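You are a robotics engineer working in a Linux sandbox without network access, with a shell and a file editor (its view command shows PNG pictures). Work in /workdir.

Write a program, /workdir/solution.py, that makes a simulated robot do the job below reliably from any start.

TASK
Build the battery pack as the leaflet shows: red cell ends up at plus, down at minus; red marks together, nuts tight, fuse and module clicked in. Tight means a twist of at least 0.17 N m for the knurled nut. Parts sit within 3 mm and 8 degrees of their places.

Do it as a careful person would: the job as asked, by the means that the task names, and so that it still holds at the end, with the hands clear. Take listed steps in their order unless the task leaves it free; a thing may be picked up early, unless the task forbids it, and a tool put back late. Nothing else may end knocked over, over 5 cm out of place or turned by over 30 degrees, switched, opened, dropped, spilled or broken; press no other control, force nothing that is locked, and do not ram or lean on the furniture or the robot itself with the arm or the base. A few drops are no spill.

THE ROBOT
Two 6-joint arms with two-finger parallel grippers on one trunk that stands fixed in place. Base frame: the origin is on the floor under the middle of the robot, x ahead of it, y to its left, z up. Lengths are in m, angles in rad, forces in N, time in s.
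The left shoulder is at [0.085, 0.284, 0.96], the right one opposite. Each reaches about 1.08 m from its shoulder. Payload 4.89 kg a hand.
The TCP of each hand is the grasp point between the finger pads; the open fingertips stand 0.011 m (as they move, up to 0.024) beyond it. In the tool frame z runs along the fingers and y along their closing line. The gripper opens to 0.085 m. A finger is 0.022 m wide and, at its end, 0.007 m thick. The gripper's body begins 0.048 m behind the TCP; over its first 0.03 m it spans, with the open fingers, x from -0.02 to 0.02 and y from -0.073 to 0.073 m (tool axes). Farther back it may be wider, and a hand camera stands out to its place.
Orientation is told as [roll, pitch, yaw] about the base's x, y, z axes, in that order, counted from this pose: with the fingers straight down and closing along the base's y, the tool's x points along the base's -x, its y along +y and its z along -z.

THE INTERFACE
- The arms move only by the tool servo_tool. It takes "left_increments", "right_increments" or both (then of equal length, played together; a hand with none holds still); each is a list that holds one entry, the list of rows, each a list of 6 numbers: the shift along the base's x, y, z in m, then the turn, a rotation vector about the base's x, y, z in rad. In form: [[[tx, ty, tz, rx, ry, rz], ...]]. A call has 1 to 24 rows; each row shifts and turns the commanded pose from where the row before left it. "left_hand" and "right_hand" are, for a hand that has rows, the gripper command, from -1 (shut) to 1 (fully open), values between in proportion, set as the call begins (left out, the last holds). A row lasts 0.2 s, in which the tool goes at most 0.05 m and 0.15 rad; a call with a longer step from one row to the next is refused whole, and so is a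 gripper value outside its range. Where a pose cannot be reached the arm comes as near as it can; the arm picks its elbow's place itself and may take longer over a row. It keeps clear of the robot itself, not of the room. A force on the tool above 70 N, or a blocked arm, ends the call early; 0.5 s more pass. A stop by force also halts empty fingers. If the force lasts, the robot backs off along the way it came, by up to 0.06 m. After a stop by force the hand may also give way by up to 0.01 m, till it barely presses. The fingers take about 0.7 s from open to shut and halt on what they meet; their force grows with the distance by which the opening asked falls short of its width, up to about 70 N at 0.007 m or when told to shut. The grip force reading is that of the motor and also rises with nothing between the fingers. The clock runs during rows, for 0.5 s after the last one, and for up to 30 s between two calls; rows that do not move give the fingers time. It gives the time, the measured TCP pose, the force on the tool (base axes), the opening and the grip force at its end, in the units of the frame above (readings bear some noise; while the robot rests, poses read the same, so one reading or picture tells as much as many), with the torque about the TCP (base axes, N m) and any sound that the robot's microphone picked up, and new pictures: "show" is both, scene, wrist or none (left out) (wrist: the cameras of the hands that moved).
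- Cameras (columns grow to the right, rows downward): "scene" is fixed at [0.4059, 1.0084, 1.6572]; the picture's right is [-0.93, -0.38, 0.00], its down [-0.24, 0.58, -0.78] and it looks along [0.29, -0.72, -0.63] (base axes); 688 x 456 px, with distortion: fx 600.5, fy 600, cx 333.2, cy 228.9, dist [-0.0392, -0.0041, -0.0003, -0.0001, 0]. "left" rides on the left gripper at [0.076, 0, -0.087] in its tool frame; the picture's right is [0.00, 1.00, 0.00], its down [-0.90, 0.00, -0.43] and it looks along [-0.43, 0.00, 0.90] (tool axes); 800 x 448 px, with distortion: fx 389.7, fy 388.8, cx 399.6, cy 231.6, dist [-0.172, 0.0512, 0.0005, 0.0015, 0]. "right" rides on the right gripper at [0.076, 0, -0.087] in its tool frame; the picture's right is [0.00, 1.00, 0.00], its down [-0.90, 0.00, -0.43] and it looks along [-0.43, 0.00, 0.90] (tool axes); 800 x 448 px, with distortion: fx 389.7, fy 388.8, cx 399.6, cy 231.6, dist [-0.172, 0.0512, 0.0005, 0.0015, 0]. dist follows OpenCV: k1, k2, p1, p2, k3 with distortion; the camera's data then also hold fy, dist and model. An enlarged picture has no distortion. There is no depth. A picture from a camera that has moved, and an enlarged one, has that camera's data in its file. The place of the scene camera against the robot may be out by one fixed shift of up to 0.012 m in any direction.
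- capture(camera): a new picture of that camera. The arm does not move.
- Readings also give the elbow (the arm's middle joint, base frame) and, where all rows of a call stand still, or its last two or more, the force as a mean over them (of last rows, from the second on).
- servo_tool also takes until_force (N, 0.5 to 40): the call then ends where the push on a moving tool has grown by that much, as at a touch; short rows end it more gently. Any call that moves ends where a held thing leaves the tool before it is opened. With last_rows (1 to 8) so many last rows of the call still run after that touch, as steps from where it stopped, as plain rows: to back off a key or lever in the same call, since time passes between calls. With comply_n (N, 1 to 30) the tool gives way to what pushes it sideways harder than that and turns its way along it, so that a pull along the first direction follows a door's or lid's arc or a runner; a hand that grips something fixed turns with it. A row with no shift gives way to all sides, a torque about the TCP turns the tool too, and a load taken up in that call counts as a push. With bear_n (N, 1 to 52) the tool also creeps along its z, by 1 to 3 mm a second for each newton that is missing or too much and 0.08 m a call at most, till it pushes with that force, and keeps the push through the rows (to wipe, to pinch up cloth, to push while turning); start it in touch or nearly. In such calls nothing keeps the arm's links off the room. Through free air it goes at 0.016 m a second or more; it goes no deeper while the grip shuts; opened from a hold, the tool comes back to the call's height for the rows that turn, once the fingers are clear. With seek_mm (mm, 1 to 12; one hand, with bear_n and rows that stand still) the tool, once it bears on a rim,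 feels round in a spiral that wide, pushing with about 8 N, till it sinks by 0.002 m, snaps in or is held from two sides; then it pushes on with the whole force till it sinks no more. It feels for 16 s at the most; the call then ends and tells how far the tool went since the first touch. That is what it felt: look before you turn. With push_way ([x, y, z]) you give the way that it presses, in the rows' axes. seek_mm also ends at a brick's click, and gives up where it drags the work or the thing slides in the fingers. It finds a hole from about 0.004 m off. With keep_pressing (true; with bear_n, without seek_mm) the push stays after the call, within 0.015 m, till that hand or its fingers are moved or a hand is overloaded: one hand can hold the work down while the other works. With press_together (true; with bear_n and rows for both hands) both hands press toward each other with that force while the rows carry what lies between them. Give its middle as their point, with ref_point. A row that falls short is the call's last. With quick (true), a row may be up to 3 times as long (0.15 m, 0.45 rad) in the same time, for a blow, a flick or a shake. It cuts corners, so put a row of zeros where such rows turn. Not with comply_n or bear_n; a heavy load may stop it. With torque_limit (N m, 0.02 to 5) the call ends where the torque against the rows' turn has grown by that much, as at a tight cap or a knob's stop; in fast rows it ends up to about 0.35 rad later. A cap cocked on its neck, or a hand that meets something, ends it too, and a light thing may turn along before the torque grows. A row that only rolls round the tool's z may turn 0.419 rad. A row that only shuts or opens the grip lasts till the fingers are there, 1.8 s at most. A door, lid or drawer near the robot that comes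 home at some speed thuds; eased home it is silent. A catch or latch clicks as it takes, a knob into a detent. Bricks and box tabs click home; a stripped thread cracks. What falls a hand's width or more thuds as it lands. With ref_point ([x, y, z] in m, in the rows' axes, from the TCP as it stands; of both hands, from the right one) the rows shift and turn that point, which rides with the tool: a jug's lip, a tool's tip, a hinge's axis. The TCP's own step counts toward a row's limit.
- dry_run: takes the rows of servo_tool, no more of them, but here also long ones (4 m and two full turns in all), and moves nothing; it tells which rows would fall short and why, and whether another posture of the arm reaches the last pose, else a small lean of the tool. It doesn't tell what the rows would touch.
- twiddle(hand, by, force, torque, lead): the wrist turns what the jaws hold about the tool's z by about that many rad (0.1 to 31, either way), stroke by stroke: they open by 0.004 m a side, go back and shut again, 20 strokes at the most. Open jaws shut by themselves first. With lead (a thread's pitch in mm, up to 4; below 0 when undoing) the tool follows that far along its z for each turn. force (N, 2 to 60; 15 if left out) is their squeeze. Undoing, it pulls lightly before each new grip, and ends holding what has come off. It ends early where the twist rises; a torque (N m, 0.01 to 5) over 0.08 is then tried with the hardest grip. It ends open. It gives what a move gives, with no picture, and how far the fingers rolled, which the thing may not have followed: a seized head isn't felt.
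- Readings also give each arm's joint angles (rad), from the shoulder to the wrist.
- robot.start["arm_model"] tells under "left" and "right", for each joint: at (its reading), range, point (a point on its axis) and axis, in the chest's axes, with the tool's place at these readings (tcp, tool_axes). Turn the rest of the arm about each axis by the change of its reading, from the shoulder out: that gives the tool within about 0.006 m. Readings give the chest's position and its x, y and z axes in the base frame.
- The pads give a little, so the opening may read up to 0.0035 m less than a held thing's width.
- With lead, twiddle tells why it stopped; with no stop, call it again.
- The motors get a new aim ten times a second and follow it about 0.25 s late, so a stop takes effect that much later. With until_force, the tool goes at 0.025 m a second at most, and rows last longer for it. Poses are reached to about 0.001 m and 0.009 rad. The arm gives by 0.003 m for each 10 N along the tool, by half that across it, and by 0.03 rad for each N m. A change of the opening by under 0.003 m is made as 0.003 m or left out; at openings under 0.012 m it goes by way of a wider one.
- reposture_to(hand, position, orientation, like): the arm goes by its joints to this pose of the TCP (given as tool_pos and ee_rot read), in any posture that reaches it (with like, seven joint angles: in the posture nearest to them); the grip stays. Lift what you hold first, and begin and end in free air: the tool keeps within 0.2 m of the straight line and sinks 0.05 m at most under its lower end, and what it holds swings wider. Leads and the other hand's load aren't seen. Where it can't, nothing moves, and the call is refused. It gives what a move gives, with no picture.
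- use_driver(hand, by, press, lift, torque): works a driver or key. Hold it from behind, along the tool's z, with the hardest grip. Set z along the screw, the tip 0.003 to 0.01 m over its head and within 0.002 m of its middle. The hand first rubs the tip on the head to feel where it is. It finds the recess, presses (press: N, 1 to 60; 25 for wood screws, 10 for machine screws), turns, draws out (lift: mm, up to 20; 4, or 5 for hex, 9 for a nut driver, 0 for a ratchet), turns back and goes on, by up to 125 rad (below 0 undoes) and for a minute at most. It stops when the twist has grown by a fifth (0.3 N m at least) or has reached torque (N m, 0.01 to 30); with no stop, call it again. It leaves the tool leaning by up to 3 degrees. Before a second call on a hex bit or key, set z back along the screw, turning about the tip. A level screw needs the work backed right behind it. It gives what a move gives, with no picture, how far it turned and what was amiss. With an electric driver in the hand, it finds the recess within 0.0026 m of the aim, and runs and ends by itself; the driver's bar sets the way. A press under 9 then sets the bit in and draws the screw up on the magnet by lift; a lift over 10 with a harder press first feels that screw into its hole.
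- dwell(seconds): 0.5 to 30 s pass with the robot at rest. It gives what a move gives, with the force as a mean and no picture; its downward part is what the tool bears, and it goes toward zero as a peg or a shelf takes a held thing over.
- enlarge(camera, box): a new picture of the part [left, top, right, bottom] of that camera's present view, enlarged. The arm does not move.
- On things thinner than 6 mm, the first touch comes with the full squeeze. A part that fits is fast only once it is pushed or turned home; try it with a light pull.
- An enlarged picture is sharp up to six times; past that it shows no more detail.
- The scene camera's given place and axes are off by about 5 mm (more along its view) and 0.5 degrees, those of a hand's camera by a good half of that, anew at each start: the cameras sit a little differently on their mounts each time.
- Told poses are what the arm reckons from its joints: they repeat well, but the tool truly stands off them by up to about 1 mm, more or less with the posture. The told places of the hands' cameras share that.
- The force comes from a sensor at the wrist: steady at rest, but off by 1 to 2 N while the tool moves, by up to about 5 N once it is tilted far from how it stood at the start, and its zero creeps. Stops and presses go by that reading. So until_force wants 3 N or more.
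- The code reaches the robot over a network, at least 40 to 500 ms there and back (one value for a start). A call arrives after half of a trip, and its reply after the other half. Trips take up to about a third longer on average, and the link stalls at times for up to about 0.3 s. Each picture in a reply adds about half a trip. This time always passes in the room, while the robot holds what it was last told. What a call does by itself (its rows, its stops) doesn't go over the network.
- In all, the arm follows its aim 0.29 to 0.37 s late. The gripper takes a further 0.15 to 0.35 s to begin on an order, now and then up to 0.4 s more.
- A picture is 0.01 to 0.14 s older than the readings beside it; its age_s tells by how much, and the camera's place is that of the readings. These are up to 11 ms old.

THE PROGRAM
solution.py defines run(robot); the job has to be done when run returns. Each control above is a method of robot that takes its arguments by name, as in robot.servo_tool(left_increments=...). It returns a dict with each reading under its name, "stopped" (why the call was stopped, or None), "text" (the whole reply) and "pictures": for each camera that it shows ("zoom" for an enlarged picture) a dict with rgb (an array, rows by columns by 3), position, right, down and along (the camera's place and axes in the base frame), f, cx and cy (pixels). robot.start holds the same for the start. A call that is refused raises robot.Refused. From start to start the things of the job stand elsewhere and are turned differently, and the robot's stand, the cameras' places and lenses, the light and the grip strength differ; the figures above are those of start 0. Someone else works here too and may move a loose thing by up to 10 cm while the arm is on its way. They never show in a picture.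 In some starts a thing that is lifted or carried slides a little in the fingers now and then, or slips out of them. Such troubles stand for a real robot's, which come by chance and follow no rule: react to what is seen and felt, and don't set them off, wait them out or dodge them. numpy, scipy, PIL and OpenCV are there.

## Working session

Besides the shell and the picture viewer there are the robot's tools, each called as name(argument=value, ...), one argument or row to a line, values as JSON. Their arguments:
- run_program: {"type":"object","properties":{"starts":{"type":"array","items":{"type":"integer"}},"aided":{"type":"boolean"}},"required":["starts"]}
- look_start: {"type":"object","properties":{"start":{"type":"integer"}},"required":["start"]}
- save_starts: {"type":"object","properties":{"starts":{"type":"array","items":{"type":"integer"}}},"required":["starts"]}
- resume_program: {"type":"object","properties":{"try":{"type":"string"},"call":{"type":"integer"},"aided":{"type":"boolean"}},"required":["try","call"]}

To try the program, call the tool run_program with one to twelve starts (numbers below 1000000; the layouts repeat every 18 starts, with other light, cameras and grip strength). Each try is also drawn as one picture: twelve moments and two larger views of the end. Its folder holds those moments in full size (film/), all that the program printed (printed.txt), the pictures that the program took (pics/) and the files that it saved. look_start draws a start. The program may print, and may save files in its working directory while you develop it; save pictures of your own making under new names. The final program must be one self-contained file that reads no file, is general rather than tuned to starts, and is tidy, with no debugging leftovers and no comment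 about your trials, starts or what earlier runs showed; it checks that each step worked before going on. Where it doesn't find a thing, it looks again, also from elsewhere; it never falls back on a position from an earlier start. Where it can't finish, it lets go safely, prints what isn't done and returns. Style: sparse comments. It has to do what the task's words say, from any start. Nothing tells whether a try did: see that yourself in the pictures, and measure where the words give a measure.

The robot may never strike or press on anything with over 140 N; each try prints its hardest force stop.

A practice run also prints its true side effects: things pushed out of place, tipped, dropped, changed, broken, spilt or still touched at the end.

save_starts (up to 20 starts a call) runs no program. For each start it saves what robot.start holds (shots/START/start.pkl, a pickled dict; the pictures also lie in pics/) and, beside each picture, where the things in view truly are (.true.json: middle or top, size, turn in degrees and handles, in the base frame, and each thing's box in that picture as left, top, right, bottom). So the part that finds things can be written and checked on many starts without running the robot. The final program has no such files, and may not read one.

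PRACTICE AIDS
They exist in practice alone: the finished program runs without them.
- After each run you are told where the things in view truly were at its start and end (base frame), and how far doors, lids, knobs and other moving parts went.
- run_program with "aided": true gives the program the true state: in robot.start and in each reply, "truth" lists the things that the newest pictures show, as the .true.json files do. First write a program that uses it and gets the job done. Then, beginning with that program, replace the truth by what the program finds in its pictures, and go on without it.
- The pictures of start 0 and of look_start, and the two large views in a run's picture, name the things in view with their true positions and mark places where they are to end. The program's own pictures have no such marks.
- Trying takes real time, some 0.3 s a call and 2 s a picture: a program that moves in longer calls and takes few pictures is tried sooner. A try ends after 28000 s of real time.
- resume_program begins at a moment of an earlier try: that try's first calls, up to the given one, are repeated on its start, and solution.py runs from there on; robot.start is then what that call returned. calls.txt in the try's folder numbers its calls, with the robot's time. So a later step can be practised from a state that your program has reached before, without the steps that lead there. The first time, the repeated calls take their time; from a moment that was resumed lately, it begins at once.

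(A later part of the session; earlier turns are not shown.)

View /workdir/pics/a.png

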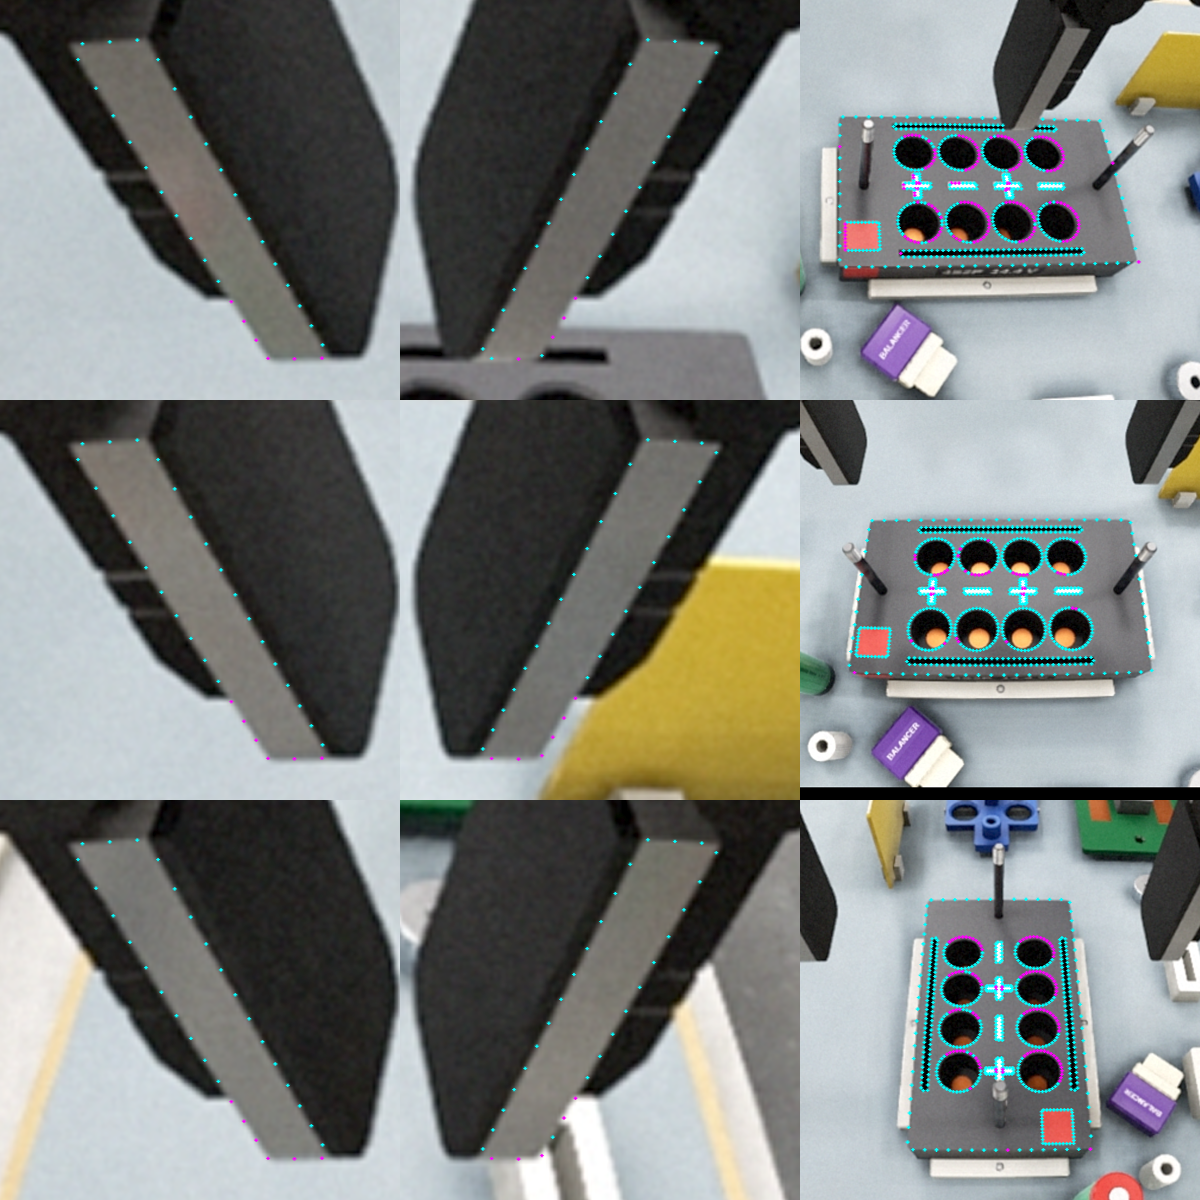

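```bash
cd /workdir; ls; wc -l src/*.py
```

```text
__pycache__
bp.py
build.py
corr1.pkl
data
dev.py
dev.sh
final.py
fits
full.sh
harness.py
kin.py
lab.py
lg.sh
m1.py
m2.py
m3.py
mkdata.py
mont.py
pics
rect.py
runs
sf.py
shots
solution.py
src
start0
t1.py
t10.py
t11.py
t12.py
t13.py
t14.py
t15.py
t16.py
t17.py
t18.py
t19.py
t2.py
t20.py
t21.py
t22.py
t23.py
t24.py
t25.py
t26.py
t3.py
t4.py
t5.py
t6.py
t7.py
t8.py
t9.py
tsurvey.py
  131 src/10_geometry.py
  164 src/20_parts.py
   81 src/25_holds.py
  176 src/30_vision.py
  302 src/35_find.py
  112 src/38_reach.py
  180 src/40_arm.py
  146 src/45_plan.py
  173 src/50_bench.py
  411 src/60_job.py
 1876 total
```

```bash
cd /workdir; cat src/10_geometry.py src/20_parts.py src/25_holds.py
```

```text
"""Builds the battery pack: cells, sleeves, spacer, guards, contact plate, nuts, fuse and module."""
import copy
import functools
import itertools
from collections import namedtuple

import cv2
import numpy as np
from scipy import ndimage
from scipy.spatial import ConvexHull, cKDTree
from scipy.spatial.transform import Rotation

MM = 0.001
X, Y, Z = np.eye(3)
HANDS = ('left', 'right')


# ---------------------------------------------------------------- poses (4 x 4 matrices)

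def unit(v):
    return v / np.linalg.norm(v)


def shift(x=0.0, y=0.0, z=0.0):
    T = np.eye(4)
    T[:3, 3] = x, y, z
    return T


def turn(axis, degrees):
    T = np.eye(4)
    T[:3, :3] = Rotation.from_rotvec(np.radians(degrees) * np.asarray(axis, float)).as_matrix()
    return T


def frame(origin, x, z):
    T = np.eye(4)
    T[:3, 2] = unit(z)
    T[:3, 1] = unit(np.cross(z, x))
    T[:3, 0] = np.cross(T[:3, 1], T[:3, 2])
    T[:3, 3] = origin
    return T


def inverse(T):
    out = np.eye(4)
    out[:3, :3] = T[:3, :3].T
    out[:3, 3] = -T[:3, :3].T @ T[:3, 3]
    return out


def apply(T, points):
    return points @ T[:3, :3].T + T[:3, 3]


def nudge(T, step):
    """T shifted by step[:3] and turned about its own origin by step[3:], both in the outer axes."""
    out = T.copy()
    out[:3, :3] = Rotation.from_rotvec(step[3:]).as_matrix() @ T[:3, :3]
    out[:3, 3] += step[:3]
    return out


def between(A, B):
    return np.r_[B[:3, 3] - A[:3, 3], Rotation.from_matrix(B[:3, :3] @ A[:3, :3].T).as_rotvec()]


def distance(A, B):
    return np.linalg.norm(A[:3, 3] - B[:3, 3])


def angle(a, b):
    return np.degrees(np.arccos(np.clip(unit(a) @ unit(b), -1, 1)))


def heading(v):
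    return np.degrees(np.arctan2(v[1], v[0]))


# ---------------------------------------------------------------- shapes (sizes in mm)

class Piece:
    """A convex solid, or a flat marking that shows from the side it faces. A solid hides nothing within its slack."""

    def __init__(self, points, colour=None, facing=None, slack=0.5):
        self.points = np.asarray(points, float) * MM
        self.colour, self.facing, self.slack, self.planes = colour, facing, slack * MM, None
        self.centre = self.points.mean(0)
        self.radius = np.linalg.norm(self.points - self.centre, axis=1).max()
        if facing is None:
            self.planes = np.unique(ConvexHull(self.points).equations.round(6), axis=0)

    def gap(self, points):
        return (points @ self.planes[:, :3].T + self.planes[:, 3]).max(-1)

    def hides(self, eye, points):
        start = self.planes[:, :3] @ eye + self.planes[:, 3] + self.slack
        end = points @ self.planes[:, :3].T + self.planes[:, 3] + self.slack
        with np.errstate(divide='ignore', invalid='ignore'):
            cut = start / (start - end)
        enter = np.where((start > 0) & (end <= 0), cut, 0).max(1)
        leave = np.where((start <= 0) & (end > 0), cut, 1).min(1)
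        return (enter < leave) & ~((start > 0) & (end > 0)).any(1)


def box(x, y, z, colour=None, bevel=0.0, slack=0.5):
    corners = np.array(list(itertools.product(x, y, z)), float)
    inward = np.sign(corners.mean(0) - corners) * bevel
    return Piece(np.vstack([corners + inward * keep for keep in 1 - np.eye(3)]), colour, slack=slack)


def circle(x, y, radius, z, sides=28):
    a = np.arange(sides) * 2 * np.pi / sides
    return np.c_[x + radius * np.cos(a), y + radius * np.sin(a), np.full(sides, z)]


def rod(x, y, radius, z, colour=None, bevel=0.0, sides=28):
    rings = [(radius - bevel, z[0]), (radius, z[0] + bevel), (radius, z[1] - bevel), (radius - bevel, z[1])]
    return Piece(np.vstack([circle(x, y, r, h, sides) for r, h in dict.fromkeys(rings)]), colour)


def disc(x, y, radius, z, colour, facing=Z):
    return Piece(circle(x, y, radius, z), colour, facing)


def patch(x, y, z, colour):
    return Piece([(a, b, z) for a in x for b in y], colour, Z)


def around(middle, half):
    return middle - half, middle + half


# ---------------------------------------------------------------- the kit (mm; the holder's top middle is the pack's origin)

MAT, TABLE = -28, -38
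BOARD = (-179, 200), (-380, 380)
BENCH = (-195, 215), (-520, 560)
ROWS, COLUMNS, STUDS, SLOTS = (22, -22), (39, 13, -13, -39), (68, -68), (40, -40)
PLUS_COLUMNS = 39, -13


def surface(pieces, spacing=3 * MM):
    points = []
    for piece in pieces:
        if piece.planes is None:
            continue
        low, high = piece.points.min(0), piece.points.max(0)
        grid = np.stack(np.meshgrid(*[np.linspace(a, b, int((b - a) / spacing) + 2) for a, b in zip(low, high)]), -1).reshape(-1, 3)
        gap = piece.gap(grid)
        grid, gap = grid[np.abs(gap) < spacing * 0.6], gap[np.abs(gap) < spacing * 0.6]
        normal = piece.planes[(grid @ piece.planes[:, :3].T + piece.planes[:, 3]).argmax(1), :3]
        points.append(grid - normal * gap[:, None])
    return np.vstack(points)


class Part:
    """pieces: its model. rests: how it may be found lying. settings: how it may be set down.
    probes: (colour, points) to find it by. twins: the turns that leave it the same; lookalikes: those that nearly do."""

    def __init__(self, name, pieces, rests=(), settings=(), probes=(), twins=(np.eye(4),), round_=False, lookalikes=()):
        self.name, self.pieces, self.rests, self.settings = name, pieces, rests, settings
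        self.twins, self.round, self.lookalikes = list(twins), round_, lookalikes
        self.probes = [(colour, np.array(points, float) * MM) for colour, points in probes]
        self.cloud = surface(pieces)
        self.corners = self.cloud[ConvexHull(self.cloud).vertices]
        self.radius = np.linalg.norm(self.cloud, axis=1).max()


def grid_of(x, y, z):
    return list(itertools.product(x, y, z))


def rest(height, tilt=0):
    return shift(z=height * MM) @ turn(Y, tilt)


def bored(radius, half, bore):
    ends = [(half, Z), (-half, -Z)]
    return [rod(0, 0, radius, (-half, half), 'any', 0.65)] + [disc(0, 0, r, z, 'any', way) for z, way in ends for r in (radius - 0.65, bore)]


def holder_pieces():
    pieces = [box((-47, 47), (-82, 82), (MAT, 0)), patch((-47, 47), (-82, 82), 0, 'any'), patch((-38, -22), (61, 79), 0, 'red')]
    pieces += [rod(0, y, 3, (0, 60), sides=12) for y in STUDS]
    pieces += [patch(around(x, 1.75), (-50.2, 50.2), 0, 'dark') for x in SLOTS]
    pieces += [disc(x, y, 12, 0, 'dark') for x in ROWS for y in COLUMNS]
    pieces += [patch((-1.8, 1.8), around(y, 7.6), 0, 'light') for y in COLUMNS]
    return pieces + [patch(x, around(y, 1.8), 0, 'light') for y in PLUS_COLUMNS for x in ((-7.6, -1.8), (1.8, 7.6))]


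def fitting_pieces():
    pieces = [rod(x, y, 15.8, (MAT, MAT + 12), sides=12) for x in (-70, -130) for y in (155, 210, 265, 320)]
    for y in (155, 215, 270, 320):
        pieces += [rod(-5, y, 7.8, (MAT, MAT + 4), sides=12), rod(-5, y, 2.4, (MAT, MAT + 14), sides=6)]
    pieces += [box((-136, -114), around(y, half), (MAT, MAT + 14)) for y, half in ((40, 20), (-40, 22))]
    pieces += [box((-38, 38), around(y, 4.5), (MAT, MAT + 10)) for y in (87, -87)]
    pieces += [box(around(x, 4.5), (-64, 64), (MAT, MAT + 10)) for x in (52, -52)]
    pieces += [box(x, around(y, 2), (MAT, MAT + 8)) for x in ((-35, 45), (-152, -72)) for y in (-205, -255)]
    return pieces + [box((73, 87), around(y + d, 6), (MAT, MAT + 14)) for y in (-165, -295) for d in (-33, 33)]


def plate_pieces():
    pieces = [box((-47, 47), (-82, 82), (0, 5), 'green'), box((-14.2, 14.2), (-38, 38), (5, 20)),
              patch((-14.2, 14.2), (-38, 38), 20, 'any'), box((25, 41), (-75, -57), (5, 12.5), 'yellow', 1.5),
              patch((-40, -24), (59, 77), 5, 'red'), patch((-1.6, 1.6), around(21, 10.15), 20, 'dark'),
              patch((-2.55, 2.55), around(-19, 12.15), 20, 'dark')]
    return pieces + [patch(around(x, 8.1), around(y, 21.1), 5, 'orange') for x in (28, -28) for y in (26, -26)]


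def spacer_pieces():
    pieces = [box((-37.1, 37.1), (-56.1, 56.1), (0, 6.1), 'blue', slack=1.6), box((-6, 6), (-35, 35), (5, 18), None, 1.4),
              patch((-4.6, 4.6), (-33.6, 33.6), 18, 'any')]
    for side in (1, -1):
        pieces += [box((-13.1, 13.1), (side * 56, side * 80.1), (0, 6.1), 'blue'), box((-13, 13), (side * 54, side * 58), (-0.7, 6.8)),
                   rod(0, side * 68, 7.4, (6, 19), 'any', 1), disc(0, side * 68, 3.4, 18.7, 'dark')]
    return pieces + [disc(x, y, 11.25, 4.8, 'any') for x in ROWS for y in COLUMNS]


def guard_pieces():
    """The sheet, and its corners as lines of their own: edge-on, nothing else tells how it is held."""
    corners = [box((-1, 1), around(y, 0.02), around(z, 0.02), 'any') for y in (50, -50) for z in (34.2, -34.2)]
    return [box((-1.5, 1.5), (-50, 50), (-35, 35), 'yellow'), *corners]


def blade(thick, wide):
    return Piece([(x, side * y, z) for x in (-thick, thick) for side in (1, -1) for y, z in ((wide, 0), (wide, -10.5), (wide - 1.5, -12))], 'any')


HALF_TURN = np.eye(4), turn(Z, 180)
ROUND = [turn(Z, a) for a in range(0, 360, 15)]
ROUND_AND_OVER = ROUND + [T @ turn(X, 180) for T in ROUND]

FITTINGS = Part('fittings', fitting_pieces())
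HOLDER = Part('holder', holder_pieces(), [rest(-MAT)], (),
              [('red', grid_of((-34, -26), (65, 75), [0])), ('dark', grid_of((-34, 0, 34), (-75, -58, 56), [0])),
               ('light', grid_of([0], COLUMNS, [0]))])
CELL = Part('cell', [rod(0, 0, 10.85, (25.5, 34), 'red', 0.8), rod(0, 0, 10.7, (-26.4, 25.5), 'green'), rod(0, 0, 10.7, (-34.8, -26.4), 'any', 0.8),
                     rod(0, 0, 4, (34, 35)), disc(0, 0, 4, 35.1, 'light'), disc(0, 0, 7.8, -35.2, 'light', -Z)],
            [rest(35), rest(10.5, 90), rest(35, 180)], [rest(35), rest(10.5, 90), rest(35, 180)],
            [('cell', grid_of([0], [0], (20, 8, -8, -20))), ('red', circle(0, 0, 6.5, 32, 6))], ROUND, True)
SLEEVE = Part('sleeve', bored(7.5, 13, 4.3), [rest(13), rest(7.5, 90)], [rest(13), rest(7.5, 90)], (), ROUND_AND_OVER, True)
NUT = Part('nut', bored(11.5, 6, 4.1), [rest(6), rest(11.5, 90), rest(10, 22), rest(10, 42)], [rest(6), rest(11.5, 90)], (), ROUND_AND_OVER, True)
SPACER = Part('spacer', spacer_pieces(), [rest(6)], [rest(0)],
              [('blue', grid_of([0], (-76, -50, -25, 0, 25, 50, 76), [6]) + grid_of((-32, 32), (-52, -26, 0, 26, 52), [6])),
               ('not blue', grid_of((-22, 22), (-68, -39, -13, 13, 39, 68), [6]))], HALF_TURN)
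GUARD = Part('guard', guard_pieces(), [rest(38), rest(1.5, 90)], [rest(1.5, 90)],
             [('yellow', grid_of([0], (-45, -15, 15, 45), (-15, 8, 31))),
              ('not yellow', grid_of([0], (-56, 56), (-15, 8, 31)) + grid_of([0], (-30, 0, 30), (-42, 42)))],
             [A @ B for A in HALF_TURN for B in (np.eye(4), turn(X, 180))])
PLATE = Part('plate', plate_pieces(), [rest(7)], [rest(0)],
             [('green', grid_of((-42, -12, 12), (-76, -54), [5]) + grid_of((-12, 12, 42), (54, 76), [5]) + grid_of((-42, 42), (-25, 0, 25), [5])),
              ('orange', grid_of((-30, 30), (-42, -12, 12, 42), [5])), ('red', grid_of((-35, -29), (64, 72), [5]))])
FUSE = Part('fuse', [box((-5, 5), (-14.5, 14.5), (0, 21), 'orange', 1.8), blade(1.5, 10)], [rest(5, 90)], [rest(5, 90)],
            [('orange', grid_of([0], (-11.5, 11.5), (3, 10.5, 18))), ('pale', grid_of([0], (-6, 0, 6), (-5, -9))),
             ('not orange', grid_of([0], (-20, 20), (4, 17)) + grid_of([0], (-9, 9), (-6, 26)))],
            lookalikes=[shift(z=21 * MM) @ turn(X, 180)])
MODULE = Part('module', [box((-6, 6), (-17, 17), (8, 32), 'purple', 1.8), box((-6, 6), (-15, 15), (0, 8), 'any', 1), blade(2, 12)],
              [rest(6, 90)], [rest(6, 90)],
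              [('purple', grid_of([0], (-14, 14), (11, 20, 29))), ('pale', grid_of([0], (-8, 0, 8), (2, -8))),
               ('not purple', grid_of([0], (-23, 23), (12, 28)) + grid_of([0], (-10, 10), (1, 38)))],
              lookalikes=[shift(z=40 * MM) @ turn(X, 180)])


# ---------------------------------------------------------------- the gripper

OPEN = 85


def fingertip(opening):
    return 0.0243 - 0.0572 * (1 - np.sqrt(1 - ((opening / 2 - 0.005) / 0.0572) ** 2))


def gripper_boxes(opening, shut_to=None):
    """Boxes (low and high corners, tool frame) round the hand while its opening goes to shut_to."""
    wide, narrow = opening / MM / 2, (opening if shut_to is None else shut_to) / MM / 2
    tip, back = fingertip(2 * narrow * MM) / MM, fingertip(opening) / MM
    finger = [(11, narrow, wide + 7, back - 38, tip), (8, narrow + 7, wide + 13, back - 38, tip - 5),
              (19.5, narrow, wide + 14, back - 52, tip - 38), (14, narrow + 13, wide + 31, back - 56, tip - 37),
              (19.5, 0.75 * narrow, max(wide + 32, 50), back - 70, tip - 54)]
    boxes = [((-x, min(s * a, s * b), z0), (x, max(s * a, s * b), z1)) for x, a, b, z0, z1 in finger for s in (1, -1)]
    boxes += [((-20, -64 - wide / 4, -100), (20, 64 + wide / 4, -48)), ((-38, -38, -170), (38, 38, -98)),
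              ((-58, -17, -121), (-30, 17, -83)), ((30, -15, -126), (100, 15, -80))]
    return np.array(boxes) * MM


def finger_pieces(opening):
    return [box(*(corners / MM + [[-0.7], [0.7]]).T) for corners in gripper_boxes(opening)[:10]]


def finger_strips(opening):
    """The grey flanks of the fingertips, which face the hand's camera."""
    half, tip = opening / MM / 2, fingertip(opening) / MM
    return [Piece(grid_of([10.8], (side * (half + 1.8), side * (half + 6.95)), (tip - 35.4, tip - 1.3)), 'light', X) for side in (1, -1)]
PLAIN, PLUGS = (SLEEVE, NUT), (FUSE, MODULE)


@functools.cache
def hand_cloud(opening, shut_to):
    boxes = gripper_boxes(opening * MM, shut_to * MM)
    points = [surface([box(*(corners / MM).T)], 4 * MM) for corners in boxes]
    return np.vstack(points).astype(np.float32)


class Hold:
    """A way to hold a part: the tool's pose in its frame, leaning about the closing line."""

    def __init__(self, width, lean, x, z, cost=0.0, over=False, about=np.eye(4), passing=False):
        self.width, self.lean, self.passing = width, lean, passing
        self.cost = cost + (lean / 60) ** 2 * (not passing)
        self.pose = (about @ shift(x * MM, 0, z * MM) @ turn(Y, 180 - lean) @ turn(Z, 180 * over)
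                     @ shift(z=-fingertip(width * MM)))


def leaning_holds(width, leans, low, half=np.inf, cost=0.0, about=np.eye(4)):
    """Holds whose pads reach down to low along the part's axis, and less than half past that axis."""
    holds = []
    for lean in leans:
        sin, cos = np.sin(np.radians(lean)), np.cos(np.radians(lean))
        x = 6 * sin if lean < 40 else min(6 * sin, half - 1.3 - 11 * cos)
        holds += [Hold(width, lean, x, low + 11 * abs(sin), cost, over, about) for over in (False, True)]
    return holds


def side_holds(width, x, heights, cost=1.0, passing=False):
    return [Hold(width, 90, x, z, cost + abs(z) / 50, over, passing=passing) for z in heights for over in (False, True)]


def blade_holds(width, half, middle):
    holds = side_holds(width, half - 1.3, [middle - 3])
    for lean, over in itertools.product((30, 45, 60), (False, True)):
        sin, cos = np.sin(np.radians(lean)), np.cos(np.radians(lean))
        holds.append(Hold(width, lean, half - 1.1 - 11 * cos, middle + (lean - 45) / 5 - 11 * sin, 0, over))
    return holds


def spare_holds(width, depths, middle, offsets, about=np.eye(4), leans=(90, 65, 115, 45, 135)):
    """Shallow, slanting or off-centre holds on a lying part: good enough to get it out of a tight spot."""
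    holds = []
    for lean, (rank, x), offset, over in itertools.product(leans, enumerate(depths), offsets, (False, True)):
        cos = np.cos(np.radians(lean))
        cost = 6 + 3 * rank + abs(offset) / 3 + 2 * abs(cos) - (lean / 60) ** 2
        holds += [Hold(width, lean, x - 11 * abs(cos), middle + offset - 12 * cos, cost, over, about)] if not rank or lean == 90 else []
    return holds


def endways(middle):
    return shift(z=middle * MM) @ turn(X, 90)


ACROSS, FLIPPED = turn(Z, 90), turn(X, 180)
LEANS = 0, 15, 30, 45, 60
HOLDS = {
    CELL: (leaning_holds(21, LEANS, 15, 10.5) + leaning_holds(21, LEANS, 15, 10.5, about=FLIPPED)
           + side_holds(21, 6, [0], passing=True) + side_holds(21, 6, [-23, 23])),
    SLEEVE: leaning_holds(15, LEANS[:2], -2, 7.5) + leaning_holds(15, LEANS[2:], -7, 7.5) + side_holds(15, 5, [0]),
    NUT: leaning_holds(23, [0], -3.5) + leaning_holds(23, LEANS[1:], -4.8, 11.5) + side_holds(23, 6, [0]),
    SPACER: leaning_holds(74, LEANS[:3], -3, about=ACROSS) + leaning_holds(12, LEANS[:4], 8, cost=1, about=ACROSS),
    GUARD: (leaning_holds(3, LEANS[:4], 22, about=ACROSS)
            + [Hold(70, 0, y, 0.5, 1, over, turn(Y, 90) @ ACROSS, True) for y in (-32, 32) for over in (False, True)]),
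    PLATE: leaning_holds(28.4, (0, 15, -15, 30, -30, 45, -45), 7, about=ACROSS),
    FUSE: blade_holds(29, 5, 13),
    MODULE: blade_holds(34, 6, 27),
}
SPARE_HOLDS = {
    CELL: spare_holds(21, (7, 3), 0, (0, -15, 15, -30, 30)) + spare_holds(70, (7, 3), 0, [0], endways(0), [90]),
    SLEEVE: (spare_holds(15, (6, 3), 0, (0, 7, 14)) + spare_holds(26, (6, 2), 0, (0, -7, 7), endways(0), [90])
             + [Hold(15, 0, x, z, 6 + abs(x) / 3) for x in (0, -6, 6) for z in (-2, 4)]),
    NUT: (spare_holds(23, (8, 3), 0, (0, 6, 10)) + spare_holds(12, (6, -3), 0, (0, -8, 8), endways(0), [90])
          + [Hold(23, 0, x, z, 6 + abs(x) / 3 + z) for x in (0, -6, 6) for z in (-3.5, 0)]),
    SPACER: [],
    GUARD: spare_holds(70, [0.5], 0, (0, -20, 20, -40, 40), endways(0)),
    PLATE: [],
    FUSE: spare_holds(29, (3.7, 0.2), 10.5, (0, -6, 6, -12, 12)) + spare_holds(33, [3.7], 0, (0, -6, 6, -12, 12), endways(4.5)),
    MODULE: spare_holds(34, (4.7, 0.5), 20, (0, -7, 7, -14, 14)) + spare_holds(44, [4.7], 0, (0, -7, 7, -14, 14), endways(10)),
}
```

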